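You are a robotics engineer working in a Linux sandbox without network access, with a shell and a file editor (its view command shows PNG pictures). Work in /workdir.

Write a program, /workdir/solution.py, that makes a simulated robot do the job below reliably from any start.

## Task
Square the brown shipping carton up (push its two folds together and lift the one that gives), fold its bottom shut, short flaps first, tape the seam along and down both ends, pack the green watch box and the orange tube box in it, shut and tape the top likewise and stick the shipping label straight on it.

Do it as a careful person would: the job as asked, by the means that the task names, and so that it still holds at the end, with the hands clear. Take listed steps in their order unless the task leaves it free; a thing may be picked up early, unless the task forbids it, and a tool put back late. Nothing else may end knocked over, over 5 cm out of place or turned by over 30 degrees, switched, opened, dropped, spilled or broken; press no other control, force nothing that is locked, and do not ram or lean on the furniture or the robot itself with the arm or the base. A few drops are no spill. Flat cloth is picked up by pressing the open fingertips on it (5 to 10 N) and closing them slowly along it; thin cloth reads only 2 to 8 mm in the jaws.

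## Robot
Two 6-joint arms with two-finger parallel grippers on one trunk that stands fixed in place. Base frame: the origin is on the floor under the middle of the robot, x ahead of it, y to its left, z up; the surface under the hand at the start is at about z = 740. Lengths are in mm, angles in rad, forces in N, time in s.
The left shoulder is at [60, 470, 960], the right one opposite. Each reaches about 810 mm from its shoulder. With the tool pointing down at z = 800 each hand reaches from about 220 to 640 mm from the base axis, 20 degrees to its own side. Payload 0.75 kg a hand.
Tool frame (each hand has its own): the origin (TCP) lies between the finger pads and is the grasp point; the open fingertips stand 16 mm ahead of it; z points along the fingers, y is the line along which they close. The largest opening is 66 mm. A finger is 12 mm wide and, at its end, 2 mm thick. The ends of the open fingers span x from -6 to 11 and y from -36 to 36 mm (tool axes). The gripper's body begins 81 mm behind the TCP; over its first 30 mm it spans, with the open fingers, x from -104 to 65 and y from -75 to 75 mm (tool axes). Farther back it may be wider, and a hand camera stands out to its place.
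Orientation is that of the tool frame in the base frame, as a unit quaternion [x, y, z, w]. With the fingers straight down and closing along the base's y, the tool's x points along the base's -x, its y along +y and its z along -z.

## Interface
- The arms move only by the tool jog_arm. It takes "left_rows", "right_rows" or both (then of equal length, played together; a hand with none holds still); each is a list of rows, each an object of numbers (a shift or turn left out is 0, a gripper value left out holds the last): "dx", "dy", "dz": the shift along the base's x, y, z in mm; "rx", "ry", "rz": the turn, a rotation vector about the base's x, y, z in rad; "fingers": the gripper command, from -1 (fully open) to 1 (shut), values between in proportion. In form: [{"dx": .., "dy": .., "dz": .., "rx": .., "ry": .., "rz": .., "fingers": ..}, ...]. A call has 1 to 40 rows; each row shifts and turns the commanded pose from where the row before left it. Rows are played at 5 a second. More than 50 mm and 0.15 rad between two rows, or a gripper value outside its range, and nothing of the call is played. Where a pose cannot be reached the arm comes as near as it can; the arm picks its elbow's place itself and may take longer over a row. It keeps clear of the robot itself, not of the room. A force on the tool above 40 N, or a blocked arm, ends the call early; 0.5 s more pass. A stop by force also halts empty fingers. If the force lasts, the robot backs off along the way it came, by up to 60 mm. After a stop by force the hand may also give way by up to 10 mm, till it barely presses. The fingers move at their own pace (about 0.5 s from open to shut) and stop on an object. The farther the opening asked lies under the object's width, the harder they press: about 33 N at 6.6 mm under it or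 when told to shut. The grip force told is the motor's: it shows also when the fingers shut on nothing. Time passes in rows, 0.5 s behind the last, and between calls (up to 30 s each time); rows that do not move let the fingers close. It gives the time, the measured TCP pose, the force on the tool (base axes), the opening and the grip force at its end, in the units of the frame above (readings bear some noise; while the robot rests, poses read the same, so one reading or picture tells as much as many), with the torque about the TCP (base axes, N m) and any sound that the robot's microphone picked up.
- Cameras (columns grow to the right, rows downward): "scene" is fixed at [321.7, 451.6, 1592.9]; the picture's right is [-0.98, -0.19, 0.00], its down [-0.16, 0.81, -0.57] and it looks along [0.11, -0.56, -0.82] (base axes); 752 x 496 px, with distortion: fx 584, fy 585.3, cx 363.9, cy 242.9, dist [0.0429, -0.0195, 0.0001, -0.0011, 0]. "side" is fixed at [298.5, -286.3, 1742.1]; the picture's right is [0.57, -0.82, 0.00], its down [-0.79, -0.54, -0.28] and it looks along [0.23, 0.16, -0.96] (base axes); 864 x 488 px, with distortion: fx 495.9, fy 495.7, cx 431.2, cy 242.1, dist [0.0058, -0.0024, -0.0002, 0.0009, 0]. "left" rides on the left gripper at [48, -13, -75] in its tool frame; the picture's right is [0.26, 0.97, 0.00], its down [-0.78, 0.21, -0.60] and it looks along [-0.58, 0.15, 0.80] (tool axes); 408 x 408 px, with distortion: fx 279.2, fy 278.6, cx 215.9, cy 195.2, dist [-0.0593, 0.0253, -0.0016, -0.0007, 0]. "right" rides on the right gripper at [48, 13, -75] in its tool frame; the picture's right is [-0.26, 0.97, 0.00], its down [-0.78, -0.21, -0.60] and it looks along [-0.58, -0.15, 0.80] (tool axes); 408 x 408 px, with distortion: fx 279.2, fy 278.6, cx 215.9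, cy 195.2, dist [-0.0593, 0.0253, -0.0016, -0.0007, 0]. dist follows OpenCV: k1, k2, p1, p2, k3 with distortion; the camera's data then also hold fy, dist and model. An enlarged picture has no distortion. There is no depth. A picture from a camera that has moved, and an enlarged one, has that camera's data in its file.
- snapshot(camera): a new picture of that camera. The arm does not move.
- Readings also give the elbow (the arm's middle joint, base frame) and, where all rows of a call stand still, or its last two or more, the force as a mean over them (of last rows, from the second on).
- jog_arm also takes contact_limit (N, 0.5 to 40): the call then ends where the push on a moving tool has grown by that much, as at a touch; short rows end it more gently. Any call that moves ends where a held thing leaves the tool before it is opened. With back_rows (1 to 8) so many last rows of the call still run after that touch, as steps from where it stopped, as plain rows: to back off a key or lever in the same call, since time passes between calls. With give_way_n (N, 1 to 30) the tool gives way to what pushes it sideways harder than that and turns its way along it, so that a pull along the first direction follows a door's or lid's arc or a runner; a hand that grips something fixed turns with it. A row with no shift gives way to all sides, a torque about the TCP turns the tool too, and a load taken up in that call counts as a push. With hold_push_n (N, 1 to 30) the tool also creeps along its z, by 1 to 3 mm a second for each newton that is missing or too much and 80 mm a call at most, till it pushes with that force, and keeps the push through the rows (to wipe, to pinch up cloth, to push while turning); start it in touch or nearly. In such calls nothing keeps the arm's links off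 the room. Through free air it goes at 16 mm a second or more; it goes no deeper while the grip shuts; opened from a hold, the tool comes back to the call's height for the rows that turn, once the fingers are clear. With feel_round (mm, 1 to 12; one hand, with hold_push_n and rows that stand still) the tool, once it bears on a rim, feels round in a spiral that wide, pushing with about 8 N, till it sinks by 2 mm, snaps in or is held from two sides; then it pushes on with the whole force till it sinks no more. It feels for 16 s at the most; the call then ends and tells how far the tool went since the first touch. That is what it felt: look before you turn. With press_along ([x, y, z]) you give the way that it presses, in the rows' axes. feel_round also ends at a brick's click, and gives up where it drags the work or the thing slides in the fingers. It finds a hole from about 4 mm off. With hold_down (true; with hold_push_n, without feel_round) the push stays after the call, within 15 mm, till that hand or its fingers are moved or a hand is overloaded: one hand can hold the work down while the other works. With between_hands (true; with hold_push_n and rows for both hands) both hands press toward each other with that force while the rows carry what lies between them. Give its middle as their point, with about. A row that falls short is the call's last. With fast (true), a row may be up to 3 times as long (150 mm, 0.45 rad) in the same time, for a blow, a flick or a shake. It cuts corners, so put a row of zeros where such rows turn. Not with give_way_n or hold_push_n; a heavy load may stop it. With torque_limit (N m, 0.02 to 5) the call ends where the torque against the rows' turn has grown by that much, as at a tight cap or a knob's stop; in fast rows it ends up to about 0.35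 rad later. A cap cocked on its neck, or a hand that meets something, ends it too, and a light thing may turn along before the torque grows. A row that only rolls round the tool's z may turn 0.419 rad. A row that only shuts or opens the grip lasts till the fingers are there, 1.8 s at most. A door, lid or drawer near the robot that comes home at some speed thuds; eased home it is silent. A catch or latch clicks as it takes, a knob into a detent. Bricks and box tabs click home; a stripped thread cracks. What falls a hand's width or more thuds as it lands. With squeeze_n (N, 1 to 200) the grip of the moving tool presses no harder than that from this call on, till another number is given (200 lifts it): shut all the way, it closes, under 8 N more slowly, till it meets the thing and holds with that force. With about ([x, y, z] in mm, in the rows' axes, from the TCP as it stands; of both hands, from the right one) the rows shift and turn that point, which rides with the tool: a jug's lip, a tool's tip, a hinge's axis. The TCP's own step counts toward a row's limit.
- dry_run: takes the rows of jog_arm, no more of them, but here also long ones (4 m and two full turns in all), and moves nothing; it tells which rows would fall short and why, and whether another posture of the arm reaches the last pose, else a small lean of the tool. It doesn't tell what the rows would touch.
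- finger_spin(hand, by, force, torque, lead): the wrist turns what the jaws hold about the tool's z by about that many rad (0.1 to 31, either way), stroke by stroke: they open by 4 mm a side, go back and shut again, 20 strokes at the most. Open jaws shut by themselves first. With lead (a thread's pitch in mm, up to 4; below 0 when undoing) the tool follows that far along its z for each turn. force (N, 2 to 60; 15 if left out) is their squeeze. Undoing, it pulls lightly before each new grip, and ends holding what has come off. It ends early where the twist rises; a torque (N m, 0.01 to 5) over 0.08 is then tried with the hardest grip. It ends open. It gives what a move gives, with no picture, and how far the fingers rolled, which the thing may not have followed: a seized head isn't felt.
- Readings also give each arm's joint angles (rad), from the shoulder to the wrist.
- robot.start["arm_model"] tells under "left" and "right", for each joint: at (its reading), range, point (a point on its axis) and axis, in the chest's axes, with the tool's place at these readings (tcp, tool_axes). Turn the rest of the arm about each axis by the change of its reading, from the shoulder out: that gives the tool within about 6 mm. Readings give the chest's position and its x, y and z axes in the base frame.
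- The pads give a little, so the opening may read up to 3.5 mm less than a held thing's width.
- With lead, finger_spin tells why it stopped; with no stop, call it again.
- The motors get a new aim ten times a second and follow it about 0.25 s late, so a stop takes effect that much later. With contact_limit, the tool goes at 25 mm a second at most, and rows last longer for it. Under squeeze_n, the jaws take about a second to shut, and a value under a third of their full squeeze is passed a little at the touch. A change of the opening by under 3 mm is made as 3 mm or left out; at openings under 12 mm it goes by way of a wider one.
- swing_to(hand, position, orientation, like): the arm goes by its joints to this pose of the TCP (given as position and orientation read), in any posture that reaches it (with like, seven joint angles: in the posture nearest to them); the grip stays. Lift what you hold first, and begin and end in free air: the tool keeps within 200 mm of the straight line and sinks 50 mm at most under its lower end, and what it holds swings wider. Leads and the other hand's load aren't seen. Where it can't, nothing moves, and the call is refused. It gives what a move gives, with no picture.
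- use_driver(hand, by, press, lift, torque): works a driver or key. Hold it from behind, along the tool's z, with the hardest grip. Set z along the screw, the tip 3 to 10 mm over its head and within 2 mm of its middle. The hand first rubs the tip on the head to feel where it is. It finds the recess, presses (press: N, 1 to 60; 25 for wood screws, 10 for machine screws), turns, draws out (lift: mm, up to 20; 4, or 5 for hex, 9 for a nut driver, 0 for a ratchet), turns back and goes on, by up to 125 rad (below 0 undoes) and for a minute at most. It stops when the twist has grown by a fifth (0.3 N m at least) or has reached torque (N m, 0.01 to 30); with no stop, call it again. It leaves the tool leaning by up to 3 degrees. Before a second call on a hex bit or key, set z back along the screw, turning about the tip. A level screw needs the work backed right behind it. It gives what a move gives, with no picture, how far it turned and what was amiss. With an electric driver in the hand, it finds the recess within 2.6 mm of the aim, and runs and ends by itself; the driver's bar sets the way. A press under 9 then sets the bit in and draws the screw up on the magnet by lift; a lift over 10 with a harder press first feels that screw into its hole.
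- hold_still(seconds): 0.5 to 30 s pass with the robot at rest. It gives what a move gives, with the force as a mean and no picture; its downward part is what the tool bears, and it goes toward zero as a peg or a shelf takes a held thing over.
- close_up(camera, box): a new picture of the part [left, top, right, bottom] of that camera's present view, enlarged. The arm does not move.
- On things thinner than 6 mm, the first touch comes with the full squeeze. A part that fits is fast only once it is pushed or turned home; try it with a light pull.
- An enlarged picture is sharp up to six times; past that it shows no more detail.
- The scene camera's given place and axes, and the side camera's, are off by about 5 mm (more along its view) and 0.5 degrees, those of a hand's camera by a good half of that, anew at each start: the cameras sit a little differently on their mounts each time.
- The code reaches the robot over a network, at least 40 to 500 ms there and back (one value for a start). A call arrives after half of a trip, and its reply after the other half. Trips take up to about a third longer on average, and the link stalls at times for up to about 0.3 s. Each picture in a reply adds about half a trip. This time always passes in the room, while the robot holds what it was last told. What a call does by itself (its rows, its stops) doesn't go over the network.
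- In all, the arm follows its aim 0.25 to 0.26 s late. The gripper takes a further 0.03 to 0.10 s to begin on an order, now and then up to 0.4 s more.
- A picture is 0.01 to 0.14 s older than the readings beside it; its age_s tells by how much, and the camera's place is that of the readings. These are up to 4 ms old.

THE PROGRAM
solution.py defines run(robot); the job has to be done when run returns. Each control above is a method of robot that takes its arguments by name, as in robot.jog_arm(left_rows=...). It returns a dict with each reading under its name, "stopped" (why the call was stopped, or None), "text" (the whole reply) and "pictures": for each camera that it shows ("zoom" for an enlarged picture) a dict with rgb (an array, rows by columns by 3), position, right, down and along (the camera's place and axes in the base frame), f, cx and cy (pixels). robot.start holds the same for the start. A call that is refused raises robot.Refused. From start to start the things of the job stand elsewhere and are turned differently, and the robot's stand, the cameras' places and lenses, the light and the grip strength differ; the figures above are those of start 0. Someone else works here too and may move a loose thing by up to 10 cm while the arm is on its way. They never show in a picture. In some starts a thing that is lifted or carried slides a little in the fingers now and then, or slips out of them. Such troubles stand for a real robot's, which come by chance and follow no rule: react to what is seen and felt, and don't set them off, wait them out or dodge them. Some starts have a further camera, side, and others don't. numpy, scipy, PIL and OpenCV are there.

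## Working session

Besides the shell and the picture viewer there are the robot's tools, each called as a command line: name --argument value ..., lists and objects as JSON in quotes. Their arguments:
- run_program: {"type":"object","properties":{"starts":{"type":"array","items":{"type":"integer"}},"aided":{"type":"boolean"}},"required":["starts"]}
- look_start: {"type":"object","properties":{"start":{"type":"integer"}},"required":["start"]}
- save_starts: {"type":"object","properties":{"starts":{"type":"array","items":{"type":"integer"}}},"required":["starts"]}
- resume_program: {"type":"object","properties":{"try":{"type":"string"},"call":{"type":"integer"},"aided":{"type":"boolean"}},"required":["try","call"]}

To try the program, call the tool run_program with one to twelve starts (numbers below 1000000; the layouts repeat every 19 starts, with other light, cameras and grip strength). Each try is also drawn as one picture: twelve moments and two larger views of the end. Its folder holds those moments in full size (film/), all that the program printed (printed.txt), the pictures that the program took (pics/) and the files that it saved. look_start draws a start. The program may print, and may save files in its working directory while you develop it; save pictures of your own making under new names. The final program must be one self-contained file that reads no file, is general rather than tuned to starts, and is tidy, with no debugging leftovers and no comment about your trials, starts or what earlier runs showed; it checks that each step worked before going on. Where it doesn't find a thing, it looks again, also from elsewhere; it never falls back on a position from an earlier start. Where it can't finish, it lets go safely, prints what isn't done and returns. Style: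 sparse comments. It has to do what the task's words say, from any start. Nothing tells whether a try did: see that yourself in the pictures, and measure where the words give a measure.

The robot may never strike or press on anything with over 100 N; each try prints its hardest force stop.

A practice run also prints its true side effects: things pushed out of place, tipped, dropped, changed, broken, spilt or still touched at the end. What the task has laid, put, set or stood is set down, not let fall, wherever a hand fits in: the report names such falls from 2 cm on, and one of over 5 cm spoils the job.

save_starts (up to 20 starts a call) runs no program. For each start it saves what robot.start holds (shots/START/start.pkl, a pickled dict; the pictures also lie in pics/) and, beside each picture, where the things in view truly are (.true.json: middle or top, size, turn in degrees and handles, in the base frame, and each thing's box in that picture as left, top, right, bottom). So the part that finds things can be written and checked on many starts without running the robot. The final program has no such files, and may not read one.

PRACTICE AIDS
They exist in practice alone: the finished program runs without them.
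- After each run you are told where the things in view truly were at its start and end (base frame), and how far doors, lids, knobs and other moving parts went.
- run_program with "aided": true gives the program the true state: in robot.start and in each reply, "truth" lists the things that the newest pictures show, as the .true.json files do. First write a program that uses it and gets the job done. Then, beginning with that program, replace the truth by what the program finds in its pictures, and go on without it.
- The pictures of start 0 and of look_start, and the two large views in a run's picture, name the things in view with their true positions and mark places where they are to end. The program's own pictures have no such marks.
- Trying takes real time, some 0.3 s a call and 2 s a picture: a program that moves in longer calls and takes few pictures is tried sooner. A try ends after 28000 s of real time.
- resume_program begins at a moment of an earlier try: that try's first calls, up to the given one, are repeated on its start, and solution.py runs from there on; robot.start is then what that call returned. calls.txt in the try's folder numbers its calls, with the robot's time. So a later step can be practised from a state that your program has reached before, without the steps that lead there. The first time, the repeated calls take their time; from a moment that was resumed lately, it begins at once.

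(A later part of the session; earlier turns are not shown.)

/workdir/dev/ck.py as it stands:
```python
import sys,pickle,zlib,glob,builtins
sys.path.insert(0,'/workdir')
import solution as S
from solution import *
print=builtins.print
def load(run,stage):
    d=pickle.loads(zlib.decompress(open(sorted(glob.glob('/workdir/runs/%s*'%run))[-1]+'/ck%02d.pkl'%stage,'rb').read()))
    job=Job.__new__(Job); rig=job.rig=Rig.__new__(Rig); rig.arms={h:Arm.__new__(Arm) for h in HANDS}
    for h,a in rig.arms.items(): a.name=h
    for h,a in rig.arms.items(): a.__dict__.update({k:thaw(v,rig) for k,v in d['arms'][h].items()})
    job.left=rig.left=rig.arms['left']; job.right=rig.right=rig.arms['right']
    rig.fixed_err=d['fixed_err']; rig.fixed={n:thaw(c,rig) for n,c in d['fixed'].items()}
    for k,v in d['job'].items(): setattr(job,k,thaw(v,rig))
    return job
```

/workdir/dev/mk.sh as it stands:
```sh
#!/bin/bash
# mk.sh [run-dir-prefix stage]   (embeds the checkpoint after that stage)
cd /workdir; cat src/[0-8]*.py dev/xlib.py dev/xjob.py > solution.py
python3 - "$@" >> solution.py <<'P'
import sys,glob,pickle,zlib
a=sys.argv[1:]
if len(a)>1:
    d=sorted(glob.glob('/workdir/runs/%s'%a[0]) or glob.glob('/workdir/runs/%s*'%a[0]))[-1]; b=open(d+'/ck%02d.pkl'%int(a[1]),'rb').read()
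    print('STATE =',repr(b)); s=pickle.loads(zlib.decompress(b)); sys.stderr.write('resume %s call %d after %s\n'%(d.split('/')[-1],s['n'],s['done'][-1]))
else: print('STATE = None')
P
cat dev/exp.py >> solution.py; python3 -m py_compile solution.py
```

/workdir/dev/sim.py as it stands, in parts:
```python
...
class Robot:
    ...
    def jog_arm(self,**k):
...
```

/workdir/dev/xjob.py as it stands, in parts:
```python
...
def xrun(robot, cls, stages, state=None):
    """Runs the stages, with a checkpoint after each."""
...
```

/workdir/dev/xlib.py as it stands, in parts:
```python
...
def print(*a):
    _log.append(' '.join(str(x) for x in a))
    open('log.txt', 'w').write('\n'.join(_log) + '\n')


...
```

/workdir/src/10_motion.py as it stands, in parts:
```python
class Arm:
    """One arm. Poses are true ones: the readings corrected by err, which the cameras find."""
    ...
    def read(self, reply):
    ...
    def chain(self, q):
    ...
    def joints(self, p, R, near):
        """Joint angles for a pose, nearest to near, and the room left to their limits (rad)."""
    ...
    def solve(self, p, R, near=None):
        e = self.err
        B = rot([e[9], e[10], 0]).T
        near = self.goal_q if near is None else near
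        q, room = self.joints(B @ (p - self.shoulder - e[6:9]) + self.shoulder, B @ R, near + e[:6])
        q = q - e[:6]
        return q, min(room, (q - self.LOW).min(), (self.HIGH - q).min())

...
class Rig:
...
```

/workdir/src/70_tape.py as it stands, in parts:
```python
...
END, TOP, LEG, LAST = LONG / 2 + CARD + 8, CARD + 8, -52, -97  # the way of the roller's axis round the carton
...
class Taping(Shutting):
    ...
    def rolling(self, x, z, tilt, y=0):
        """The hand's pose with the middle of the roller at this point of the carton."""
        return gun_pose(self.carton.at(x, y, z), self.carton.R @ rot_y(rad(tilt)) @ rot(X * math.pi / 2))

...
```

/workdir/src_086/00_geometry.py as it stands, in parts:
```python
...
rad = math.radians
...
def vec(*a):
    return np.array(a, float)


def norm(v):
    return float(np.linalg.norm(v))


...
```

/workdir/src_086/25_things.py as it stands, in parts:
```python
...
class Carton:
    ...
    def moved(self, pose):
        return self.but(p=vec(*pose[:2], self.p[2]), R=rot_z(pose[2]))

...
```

```bash
cd /workdir; dev/lg 091_start95 "" | sed -n '172,186p' | cut -c1-200; python3 - <<'P'
from PIL import Image
import glob
fs=sorted(glob.glob('/workdir/runs/091_start95/film/*')); print([f.split('/')[-1] for f in fs])
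P
```

```text
palm       t=480 L [ -3 -18   2] [-2  4  8] R [ 21 -25   3] [3 2 9] op 0.0 0.0 [418 -95 922] yaw 8 tilt 0 skew 2 [90 87 90 90] [2 3 0 0]
  fit  views 2 clear 0.43 shown 1.8 err [ 1 -1  0] -1 skew -0 [0 3 0 0]
seen       t=485 L [ -3 -18   2] [-2  4  8] R [-93  -8 200] [-5 -4 -4] op 0.0 65.9 [418 -96 922] yaw 8 tilt 0 skew 2 [90 87 90 90] [1 2 0 1]
  match gun     [ 505 -510]    4 views 3 clear 0.65 shown 2.1 like 0.99 err [-3 -1] -2
  match gun     [ 508 -515]   11 views 3 clear 0.66 shown 1.0 like 1.00 err [-1 -5] 5
gun        t=513 L [ -4 -18   2] [1 1 8] op 0.0 22.4 [418 -96 922] yaw 8 tilt 0 skew 2 [90 87 90 90] [1 2 0 1]
      roller [ 160 -487   24] off in gun [ 4 -3 -6] turn [-0.2  1.3 -0.7] T [-0.   0.2 -0. ] gauge -6.6
ready      t=524 L [ -3 -19   2] [-4  0 13] R [146  -1 -68] [ 9  4 -2] op 0.0 22.1 [418 -96 922] yaw 8 tilt 0 skew 2 [90 87 90 90] [1 2 0 1]
      roller [139   5 -69] off in gun [ 0 -7 -6] turn [-0.3  1.6 -1.2] T [0.  0.2 0. ] gauge 2.9
  NOTE stopped in row 5 (right hand): the force on the tool passed its limit at 40 N (the readings are from after the stop); the commanded pose is now the measured one
TROUBLE the tape gun was held up
trouble    t=526 L [ -4 -19   3] [ 1 -1  4] R [ 121  -11 -129] [-6 -2 -6] op 0.0 22.7 [418 -96 922] yaw 8 tilt 0 skew 2 [90 86 90 90] [3 2 0 1]
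      roller [ 119   -1 -132] off in gun [  1  -2 -10] turn [-0.5  2.8  0.2] T [ 0.1 -0.2 -0.1] gauge 2.9
  NOTE stopped in row 4 (right hand): the force on the tool passed its limit at 45 N (the readings are from after the stop); the commanded pose is now the measured one
TROUBLE the right hand was held up (stopped in row 4 (right hand): the force on the tool passed its limit at 45 N (the readings are from after the stop); the commanded pose is now the measured one)
['00_0s.png', '01_17s.png', '02_51s.png', '03_76s.png', '04_104s.png', '05_133s.png', '06_179s.png', '07_229s.png', '08_288s.png', '09_362s.png', '10_452s.png', '11_551s.png']
```

View /workdir/runs/091_start95/film.png

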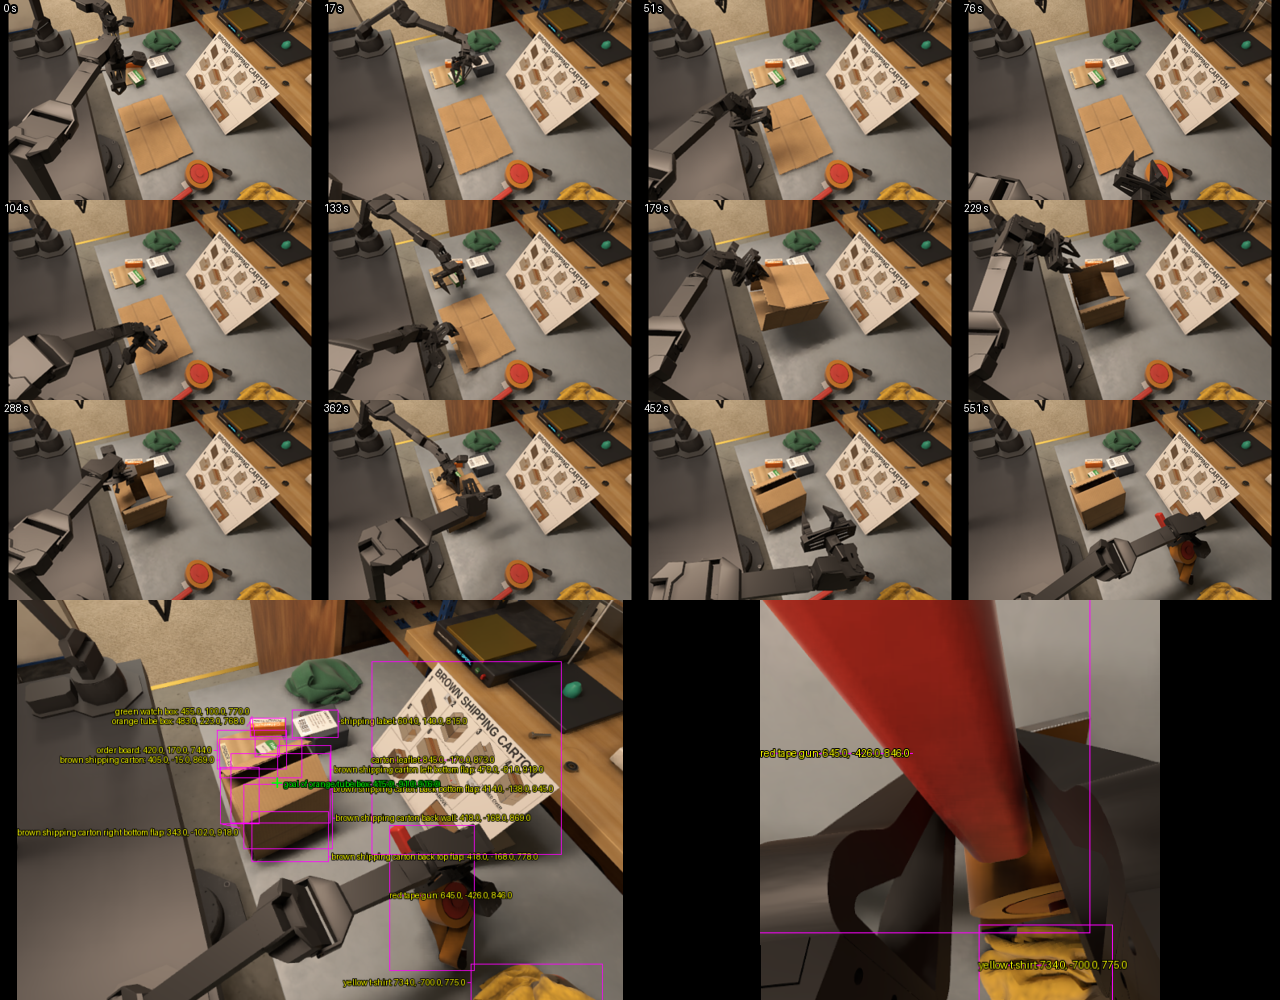

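```bash
cd /workdir; cat > /tmp/t.py <<'P'
exec(open('/workdir/dev/ck.py').read())
j=load('091_start95',3); print(j.place, j.carton.pose, j.right.err[:9])
for pose in ((400,-100,0),(419,-108,rad(7)),(402,-114,rad(6)),(430,-100,0)):
  j.carton=j.carton.moved(vec(*pose))
  for x,z,t in ((END+28,LEG-10,80),(END,LEG,80),(END,-5,72),(END,TOP+10,72),(END+28,LEG-10,70)):
    q,room=j.right.solve(*j.rolling(x,z,t,2),vec(0.8,0.3,1.5,1,1,1.5)); print(pose,x,z,t,q,round(room,2), round(norm(j.right.chain(q)[3]-j.right.shoulder)))
P
python3 /tmp/t.py; sed -n '/def choose_place/,/^$/p;/def bring_carton/,/^$/p' src/60_square.py
cat > solution.py <<'P'
import numpy as np
def run(robot):
    def show(s): print(s.get('time_s'),s['right_position'],s['right_force'],s['right_torque'],s['right_joint angles'],s.get('stopped'))
    show(robot.start)
    for i in range(6):
        show(robot.jog_arm(right_rows=[dict(dx=-5.0,dz=2.0)]))
P
```

```text
[406. -95.   0.] [ 416.69 -100.06    0.04] [-0.01  0.01 -0.    0.02  0.01  0.07  7.36  0.85  1.67]
(400, -100, 0) 144.5 -62 80 [0.46 0.6  0.96 0.76 1.18 1.77] 0.55 563
(400, -100, 0) 116.5 -52 80 [0.49 0.49 1.11 0.76 1.13 1.75] 0.73 544
(400, -100, 0) 116.5 -5 72 [0.53 0.33 1.21 0.7  1.05 1.73] 0.88 529
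(400, -100, 0) 116.5 21.5 72 [0.53 0.34 1.11 0.67 1.12 1.8 ] 0.78 543
(400, -100, 0) 144.5 -62 70 [0.52 0.4  1.31 0.78 0.92 1.56] 0.82 515
(419, -108, 0.12217304763960307) 144.5 -62 80 [0.45 0.81 0.56 0.76 1.4  1.8 ] 0.13 596
(419, -108, 0.12217304763960307) 116.5 -52 80 [0.47 0.65 0.84 0.77 1.31 1.73] 0.39 575
(419, -108, 0.12217304763960307) 116.5 -5 72 [0.5  0.46 1.01 0.74 1.21 1.66] 0.62 556
(419, -108, 0.12217304763960307) 116.5 21.5 72 [0.5  0.48 0.89 0.72 1.28 1.73] 0.46 570
(419, -108, 0.12217304763960307) 144.5 -62 70 [0.49 0.52 1.11 0.79 1.08 1.5 ] 0.69 544
(402, -114, 0.10471975511965978) 144.5 -62 80 [0.45 0.67 0.82 0.78 1.3  1.72] 0.38 576
(402, -114, 0.10471975511965978) 116.5 -52 80 [0.47 0.54 1.01 0.78 1.25 1.69] 0.63 556
(402, -114, 0.10471975511965978) 116.5 -5 72 [0.5  0.37 1.15 0.75 1.16 1.64] 0.84 538
(402, -114, 0.10471975511965978) 116.5 21.5 72 [0.5  0.38 1.04 0.72 1.22 1.71] 0.67 552
(402, -114, 0.10471975511965978) 144.5 -62 70 [0.49 0.44 1.24 0.81 1.03 1.48] 0.77 525
(430, -100, 0) 144.5 -62 80 [0.44 0.75 0.69 0.74 1.28 1.83] 0.23 588
(430, -100, 0) 116.5 -52 80 [0.46 0.61 0.9  0.75 1.21 1.8 ] 0.48 568
(430, -100, 0) 116.5 -5 72 [0.5  0.44 1.05 0.7  1.11 1.75] 0.68 552
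(430, -100, 0) 116.5 21.5 72 [0.5  0.45 0.93 0.67 1.19 1.82] 0.51 565
(430, -100, 0) 144.5 -62 70 [0.49 0.5  1.15 0.76 0.98 1.59] 0.72 539
    def bring_carton(self, place, within=8):
        within = min(within, 10) if self.retrying else within
        for _ in range(2):
            shut, off = self.carton.upper[RIGHT] > 30, self.carton.pose - place
            if norm(off * (1, 1, 70)) < within + 6 * shut and abs(off[2]) < max(0.13, within / 190):
                break
            (self.carry_carton if shut else self.shift_carton)(place)
            self.see_carton(self.right)
            within *= 2

    def choose_place(self):
        """Where the carton is to stand: in reach of both hands and clear of the other things."""
        things, x = np.concatenate([s for name, s in self.things.items() if name not in ('table', 'flat')]), max(self.edge + 114, 370)
        y = max(range(-95, -181, -5), key=lambda y: min(35, gaps(block(vec(x, y, TABLE + 50), np.eye(3), (217, 157, 90)), things)[0]))
        self.place = vec(x, y, 0)
```

resume_program --try "091_start95" --call 229

```text
start 95: the program ran to its end; ended at 407 s after 6 calls; force stops 0; side effects: post carton back bottom is still touched; post gun is still touched; post carton front bottom is still touched; picture: runs/092_start95/film.png
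truly, at the start (base frame, mm): brown shipping carton middle [430.0, -148.0, 742.0], turned -90.0 degrees; green watch box middle [455.0, 100.0, 770.0], turned -77.0 degrees; brown shipping carton inside top [383.0, -148.0, 818.0], turned -90.0 degrees; orange tube box middle [483.0, 223.0, 768.0], turned 162.0 degrees; shipping label middle [604.0, 140.0, 815.0], turned -90.0 degrees; order board middle [420.0, 170.0, 744.0], turned -90.0 degrees; brown shipping carton left bottom flap middle [343.0, -118.0, 748.0], turned to 0.0 degrees (shut 90.0, open 0.0); brown shipping carton front bottom flap middle [339.0, -148.0, 742.0], turned to 0.0 degrees (shut 90.0, open 0.0); brown shipping carton left wall middle [430.0, -118.0, 748.0], turned to 2.0 degrees (shut 90.0, open 0.0); label feeder middle [630.0, 140.0, 777.0], turned -90.0 degrees; brown shipping carton back bottom flap middle [340.0, -298.0, 751.0], turned to 0.0 degrees (shut 90.0, open 0.0); brown shipping carton left top flap middle [517.0, -117.0, 748.0], turned to 0.0 degrees (shut 90.0, open 0.0); brown shipping carton back wall middle [431.0, -298.0, 751.0], turned to 178.0 degrees (shut 90.0, open 0.0); brown shipping carton front top flap middle [522.0, -147.0, 742.0], turned to 0.0 degrees (shut 90.0, open 0.0); brown shipping carton right bottom flap middle [344.0, -328.0, 744.0], turned to -0.0 degrees (shut 90.0, open 0.0); brown shipping carton right wall middle [431.0, -328.0, 744.0], turned to 2.0 degrees (shut 90.0, open 0.0)
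truly, at the end (base frame, mm): brown shipping carton middle [406.0, -34.0, 869.0], turned -174.0 degrees; green watch box middle [455.0, 100.0, 770.0], turned -77.0 degrees; brown shipping carton inside top [414.0, -111.0, 916.0], turned -174.0 degrees; orange tube box middle [483.0, 223.0, 768.0], turned 162.0 degrees; shipping label middle [604.0, 140.0, 815.0], turned -90.0 degrees; brown shipping carton back bottom flap middle [417.0, -150.0, 922.0], turned to 90.6 degrees (shut 90.0, open 0.0); brown shipping carton front bottom flap middle [410.0, -72.0, 923.0], turned to 88.1 degrees (shut 90.0, open 0.0); brown shipping carton right bottom flap middle [345.0, -118.0, 915.0], turned to 94.2 degrees (shut 90.0, open 0.0); red tape gun middle [561.0, -91.0, 1004.0], turned 10.0 degrees; brown shipping carton left bottom flap middle [482.0, -104.0, 916.0], turned to 93.2 degrees (shut 90.0, open 0.0); brown shipping carton back wall middle [421.0, -187.0, 869.0], turned to 90.6 degrees (shut 90.0, open 0.0); brown shipping carton right wall middle [307.0, -122.0, 869.0], turned to 89.4 degrees (shut 90.0, open 0.0); brown shipping carton left wall middle [520.0, -100.0, 869.0], turned to 89.4 degrees (shut 90.0, open 0.0); brown shipping carton back top flap middle [421.0, -187.0, 778.0], turned to 1.3 degrees (shut 90.0, open 0.0); brown shipping carton front top flap middle [406.0, -35.0, 778.0], turned to 0.7 degrees (shut 90.0, open 0.0); brown shipping carton right top flap middle [307.0, -122.0, 782.0], turned to -0.0 degrees (shut 90.0, open 0.0)
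truly, parts that move: brown shipping carton left bottom flap turns from 90 (shut) to 0 (open) degrees: 0 at the start, 0 to 166.6 on the way, 93.2 at the end; brown shipping carton front bottom flap turns from 90 (shut) to 0 (open) degrees: 0 at the start, -5 to 88.1 on the way, 88.1 at the end; brown shipping carton left wall turns from 90 (shut) to 0 (open) degrees: 2 at the start, 2 to 135 on the way, 89.4 at the end; brown shipping carton back bottom flap turns from 90 (shut) to 0 (open) degrees: 0 at the start, -88.9 to 90.6 on the way, 90.6 at the end; brown shipping carton left top flap turns from 90 (shut) to 0 (open) degrees: 0 at the start, 0 to 0 on the way, 0 at the end; brown shipping carton back wall turns from 90 (shut) to 0 (open) degrees: 178 at the start, 45 to 178 on the way, 90.6 at the end; brown shipping carton front top flap turns from 90 (shut) to 0 (open) degrees: 0 at the start, -2 to 2.5 on the way, 0.7 at the end; brown shipping carton right bottom flap turns from 90 (shut) to 0 (open) degrees: -0 at the start, -0 to 168.9 on the way, 94.2 at the end
401.3 [555.3, -81.1, 1048.8] [-8.0, -3.4, -6.2] [0.11, 0.08, -0.02] [0.447, 0.81, 0.0, 0.569, 0.768, 1.391, 1.791] None
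402.2 [553.2, -79.6, 1032.4] [10.6, 5.7, -1.5] [0.0, 0.21, 0.11] [0.452, 0.812, 0.0, 0.616, 0.768, 1.375, 1.782] None
403.3 [548.1, -78.6, 1032.8] [8.8, 4.2, -4.0] [-0.03, 0.16, 0.02] [0.457, 0.782, 0.0, 0.668, 0.766, 1.354, 1.77] None
404.1 [543.7, -79.0, 1037.0] [11.3, 5.0, -1.5] [-0.01, 0.2, 0.06] [0.461, 0.756, 0.0, 0.702, 0.766, 1.347, 1.766] None
405.0 [539.8, -80.0, 1039.0] [11.4, 5.5, -2.1] [-0.07, 0.11, 0.07] [0.463, 0.728, 0.0, 0.745, 0.766, 1.332, 1.752] None
405.9 [537.0, -81.8, 1042.2] [11.9, 5.2, -0.9] [0.06, -0.1, 0.05] [0.463, 0.703, 0.0, 0.78, 0.766, 1.319, 1.731] None
406.7 [535.2, -82.9, 1046.0] [12.0, 5.1, -2.2] [0.12, -0.26, 0.08] [0.463, 0.688, 0.0, 0.796, 0.766, 1.312, 1.723] None
```

```bash
cd /workdir; cat > dev/exp.py <<'P'
class Dev(Truthful, Job):
    def recover(self, why):
        print('TROUBLE', why); raise SystemExit


_play = Rig.play
def play(self, joints, *a, **k):
    r = self.right
    why = _play(self, joints, *a, **k)
    if r.weight[0] and r in joints:
        print('   rows', len(joints[r]), 'goal', r.chain(joints[r][-1])[0], 'aim', r.aim[0], 'at', r.chain(r.q)[0], 'q', r.q, 'gq', joints[r][-1], 'bias', r.bias, 'F', r.force, why and why[:40])
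    return why
Rig.play = play
_row = Arm.row
def row(self, q, load):
    d = _row(self, q, load)
    if self.weight[0] and load.any(): print('      row', np.round(list(d.values()), 2), 'aimq', self.joints(*self.aim, q)[0], 'q', q)
    return d
Arm.row = row


def run(robot):
    global NO_SIDE
    NO_SIDE = True
    xrun(robot, Dev, 5, STATE)
P
dev/mk.sh 091_start95 3
```

```text
resume 091_start95 call 162 after fold the near short flap of the bottom
```

resume_program --try "091_start95" --call 162 --aided true

```text
start 95: the program ran to its end; ended at 404 s after 70 calls; force stops 1, the hardest at 40 N; side effects: post carton back bottom is still touched; post gun is still touched; post carton front bottom is still touched; picture: runs/093_start95/film.png
truly, at the start (base frame, mm): brown shipping carton middle [430.0, -148.0, 742.0], turned -90.0 degrees; green watch box middle [455.0, 100.0, 770.0], turned -77.0 degrees; brown shipping carton inside top [383.0, -148.0, 818.0], turned -90.0 degrees; orange tube box middle [483.0, 223.0, 768.0], turned 162.0 degrees; shipping label middle [604.0, 140.0, 815.0], turned -90.0 degrees; order board middle [420.0, 170.0, 744.0], turned -90.0 degrees; brown shipping carton left bottom flap middle [343.0, -118.0, 748.0], turned to 0.0 degrees (shut 90.0, open 0.0); brown shipping carton front bottom flap middle [339.0, -148.0, 742.0], turned to 0.0 degrees (shut 90.0, open 0.0); brown shipping carton left wall middle [430.0, -118.0, 748.0], turned to 2.0 degrees (shut 90.0, open 0.0); label feeder middle [630.0, 140.0, 777.0], turned -90.0 degrees; brown shipping carton back bottom flap middle [340.0, -298.0, 751.0], turned to 0.0 degrees (shut 90.0, open 0.0); brown shipping carton left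 top flap middle [517.0, -117.0, 748.0], turned to 0.0 degrees (shut 90.0, open 0.0); brown shipping carton back wall middle [431.0, -298.0, 751.0], turned to 178.0 degrees (shut 90.0, open 0.0); brown shipping carton front top flap middle [522.0, -147.0, 742.0], turned to 0.0 degrees (shut 90.0, open 0.0); brown shipping carton right bottom flap middle [344.0, -328.0, 744.0], turned to -0.0 degrees (shut 90.0, open 0.0); brown shipping carton right wall middle [431.0, -328.0, 744.0], turned to 2.0 degrees (shut 90.0, open 0.0)
truly, at the end (base frame, mm): brown shipping carton middle [405.0, -40.0, 869.0], turned -173.0 degrees; green watch box middle [455.0, 100.0, 770.0], turned -77.0 degrees; brown shipping carton inside top [414.0, -116.0, 916.0], turned -173.0 degrees; orange tube box middle [483.0, 223.0, 768.0], turned 162.0 degrees; shipping label middle [604.0, 140.0, 815.0], turned -90.0 degrees; brown shipping carton front bottom flap middle [409.0, -78.0, 924.0], turned to 87.5 degrees (shut 90.0, open 0.0); brown shipping carton back bottom flap middle [418.0, -155.0, 922.0], turned to 90.0 degrees (shut 90.0, open 0.0); brown shipping carton right bottom flap middle [345.0, -125.0, 918.0], turned to 90.4 degrees (shut 90.0, open 0.0); brown shipping carton left bottom flap middle [482.0, -108.0, 918.0], turned to 89.9 degrees (shut 90.0, open 0.0); red tape gun middle [570.0, -96.0, 937.0], turned -13.0 degrees; brown shipping carton back wall middle [422.0, -193.0, 869.0], turned to 90.5 degrees (shut 90.0, open 0.0); brown shipping carton left wall middle [520.0, -104.0, 869.0], turned to 89.5 degrees (shut 90.0, open 0.0); brown shipping carton right wall middle [307.0, -129.0, 869.0], turned to 89.5 degrees (shut 90.0, open 0.0); brown shipping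 carton back top flap middle [422.0, -191.0, 778.0], turned to 1.8 degrees (shut 90.0, open 0.0); brown shipping carton front top flap middle [405.0, -40.0, 778.0], turned to -0.1 degrees (shut 90.0, open 0.0); brown shipping carton right top flap middle [307.0, -129.0, 782.0], turned to -0.0 degrees (shut 90.0, open 0.0)
truly, parts that move: brown shipping carton left bottom flap turns from 90 (shut) to 0 (open) degrees: 0 at the start, 0 to 166.6 on the way, 89.9 at the end; brown shipping carton front bottom flap turns from 90 (shut) to 0 (open) degrees: 0 at the start, -5 to 88.2 on the way, 87.5 at the end; brown shipping carton left wall turns from 90 (shut) to 0 (open) degrees: 2 at the start, 2 to 135 on the way, 89.5 at the end; brown shipping carton back bottom flap turns from 90 (shut) to 0 (open) degrees: 0 at the start, -88.9 to 90.6 on the way, 90 at the end; brown shipping carton left top flap turns from 90 (shut) to 0 (open) degrees: 0 at the start, 0 to 3.1 on the way, 3.1 at the end; brown shipping carton back wall turns from 90 (shut) to 0 (open) degrees: 178 at the start, 45 to 178 on the way, 90.5 at the end; brown shipping carton front top flap turns from 90 (shut) to 0 (open) degrees: 0 at the start, -3 to 1.9 on the way, -0.1 at the end; brown shipping carton right bottom flap turns from 90 (shut) to 0 (open) degrees: -0 at the start, -0 to 168.9 on the way, 90.4 at the end
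```

```bash
cd /workdir; dev/lg "" "" | sed -n '/^gun  /,$p' | cut -c1-260 | head -30
```

```text
gun        t=392 L [ -4 -14   2] [ 2  1 12] op 0.0 22.1 [ 419 -113  922] yaw 7 tilt 0 skew 0 [93 88 94 90] [0 0 0 2]
      roller [ 171 -450   27] off in gun [ 6 -3 -1] turn [-0.   0.1 -0.5] T [-0.1  0.3  0. ] gauge 0.0
   rows 6 goal [ 586.44 -520.3   958.85] aim [ 592.24 -520.16  972.8 ] at [ 584.7 -520.1  957.9] q [-0.11  0.21  2.08 -0.1  -0.28  0.54] gq [-0.1   0.21  2.07 -0.08 -0.28  0.52] bias [-0. -0. -0. -0.  0.  0.] F [-4.   0.4 -3.8] None
   rows 18 goal [ 553.95  -84.74 1047.85] aim [ 552.47  -83.04 1064.43] at [ 549.8  -80.7 1046. ] q [0.45 0.8  0.59 0.77 1.4  1.77] gq [0.44 0.81 0.56 0.77 1.41 1.78] bias [-0. -0. -0. -0.  0.  0.] F [-6.2 -0.9 -4.6] None
   rows 1 goal [ 553.95  -84.74 1047.85] aim [ 557.52  -88.69 1066.12] at [ 557.9  -90.  1048. ] q [0.43 0.83 0.53 0.76 1.44 1.79] gq [0.44 0.81 0.56 0.77 1.41 1.78] bias [-0.01  0.01 -0.03 -0.    0.01  0.01] F [-1.3  0.  -2.2] None
ready      t=402 L [ -4 -14   2] [ 0 -4 17] R [147  -6 -62] [-3 -2 -4] op 0.0 22.1 [ 419 -113  922] yaw 7 tilt 0 skew 0 [93 88 94 91] [0 0 0 2]
      roller [142  -5 -66] off in gun [ 3 -5 -1] turn [ 0.  -0.1 -0.9] T [0.1 0.2 0.1] gauge -4.5
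      row [-11.38   4.86  10.78   0.01   0.     0.  ] aimq [0.45 0.75 0.59 0.78 1.4  1.78] q [0.45 0.78 0.62 0.77 1.39 1.77]
      row [-8.63  3.79  1.05  0.    0.02  0.  ] aimq [0.46 0.73 0.64 0.78 1.39 1.78] q [0.45 0.75 0.67 0.77 1.38 1.76]
      row [-8.64  3.63  1.06  0.    0.02  0.  ] aimq [0.47 0.7  0.68 0.79 1.38 1.79] q [0.46 0.73 0.71 0.77 1.36 1.75]
      row [-5.13  0.87  1.55  0.    0.    0.  ] aimq [0.47 0.67 0.72 0.79 1.37 1.78] q [0.46 0.7  0.75 0.77 1.35 1.74]
      row [-5.03  0.73  1.44  0.    0.    0.  ] aimq [0.48 0.65 0.76 0.79 1.35 1.78] q [0.47 0.68 0.78 0.77 1.34 1.73]
      row [-5.    0.67  1.42  0.    0.    0.  ] aimq [0.49 0.63 0.8  0.79 1.34 1.77] q [0.47 0.66 0.82 0.77 1.33 1.73]
      row [ 0.  0.  0.  0. -0.  0.] aimq [0.49 0.63 0.8  0.79 1.34 1.77] q [0.47 0.66 0.82 0.77 1.33 1.73]
      row [ 0.  0.  0.  0. -0.  0.] aimq [0.49 0.63 0.8  0.79 1.34 1.77] q [0.47 0.66 0.82 0.77 1.33 1.73]
      row [ 0.  0.  0.  0. -0.  0.] aimq [0.49 0.63 0.8  0.79 1.34 1.77] q [0.47 0.66 0.82 0.77 1.33 1.73]
  NOTE stopped in row 5 (right hand): the force on the tool passed its limit at 40 N (the readings are from after the stop); the commanded pose is now the measured one
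   rows 9 goal [ 524.89  -81.47 1057.71] aim [ 546.01  -83.58 1003.27] at [546.9 -85.2 982.2] q [0.45 0.83 0.73 0.76 1.36 1.72] gq [0.47 0.66 0.82 0.77 1.33 1.73] bias [0. 0. 0. 0. 0. 0.] F [-5.1 -3.7 -5.8] stopped in row 5 (right hand): the force
TROUBLE the tape gun was held up
```

```bash
cd /workdir; dev/lg 091_start104 "" | grep -B2 -A4 "changed by as much" | cut -c1-170; sed -n '/^def fit_carton/,/^def [a-z_]*(.*):$/p' src/28_sight.py | head -60
```

```text
      roller [-157   -5   33] off in gun [  0 -17  18] turn [ 0.9 -5.2 -3.9] T [0.1 0.3 0. ] gauge -13.7
  TAPE (True,)
  NOTE stopped in row 6 (right hand): the force on the tool changed by as much as was asked; the commanded pose now lies on the row's line, as far along as the tool got
gun down   t=1066 L [ 8 48  3] [-1  2  2] op 0.0 22.0 [370 -97 848] yaw -0 tilt 0 skew -1 [92 90 93 90] [90 90 90 90]
  fit  views 2 clear 0.39 shown 1.8 err [ 0 -2  0] 1 skew 1 [-2  0 -3  0]
seen       t=1086 R [ -38 -122   67] [ 1  1 -2] op 0.0 65.9 [370 -97 848] yaw -0 tilt 0 skew -1 [92 90 93 90] [90 90 90 90]
== 12 stick the label on t=1086 calls 678 cpu 56
def fit_carton(views, box, wide=False, bends=True):
    """The carton's place, skew and flap angles that fit best, the clearness of its edges and how much of them shows."""
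    def place(box, guesses, reach):
        pose, clear, shown = carton_model(box).fit(views, guesses, reach)
        return box.moved(pose), clear, shown

    def bend(side, angles):
        def score(a):
            tape = 2 * max(0, sum(c.sum() for c in tape_edge(views, box, 2 - side))) if a == 90 else 0
            return tape + panel_score(views, box.but(upper=np.where(np.arange(4) == side, a, box.upper)), [4 + side]) - min(25, 0.6 * abs(a - expected.upper[side]))
        box.upper[side] = max(angles, key=score)

    expected = box
    loose = bends and max(box.lower[LEFT], box.upper[LEFT]) < 80
    guesses = carton_model(box).search(views, box.p - 130, box.p + 130, 12, box.yaw + np.radians(np.arange(-40, 41, 8))) if wide else []
    box, clear, shown = max((place(box.but(skew=box.skew + d), [box.pose] + guesses, 27) for d in ((0, -6, 6) if loose else (0,))), key=lambda fit: fit[1])
    if bends:
        for side in (LEFT, RIGHT):
            bend(side, [*range(-60, 61, 4)] + [90] * int(expected.upper[side] > 80))
        if box.upper[[LEFT, RIGHT]].max() < 80:
            for side in (FAR, NEAR):
                bend(side, range(-20, 141, 4))
        if loose:
            box.skew = max(box.skew + np.arange(-4, 5), key=lambda a: panel_score(views, box.but(skew=a), np.r_[0:4, 8:12]))
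        box, clear, shown = place(box, [box.pose], 9)
    return box, clear, shown
```

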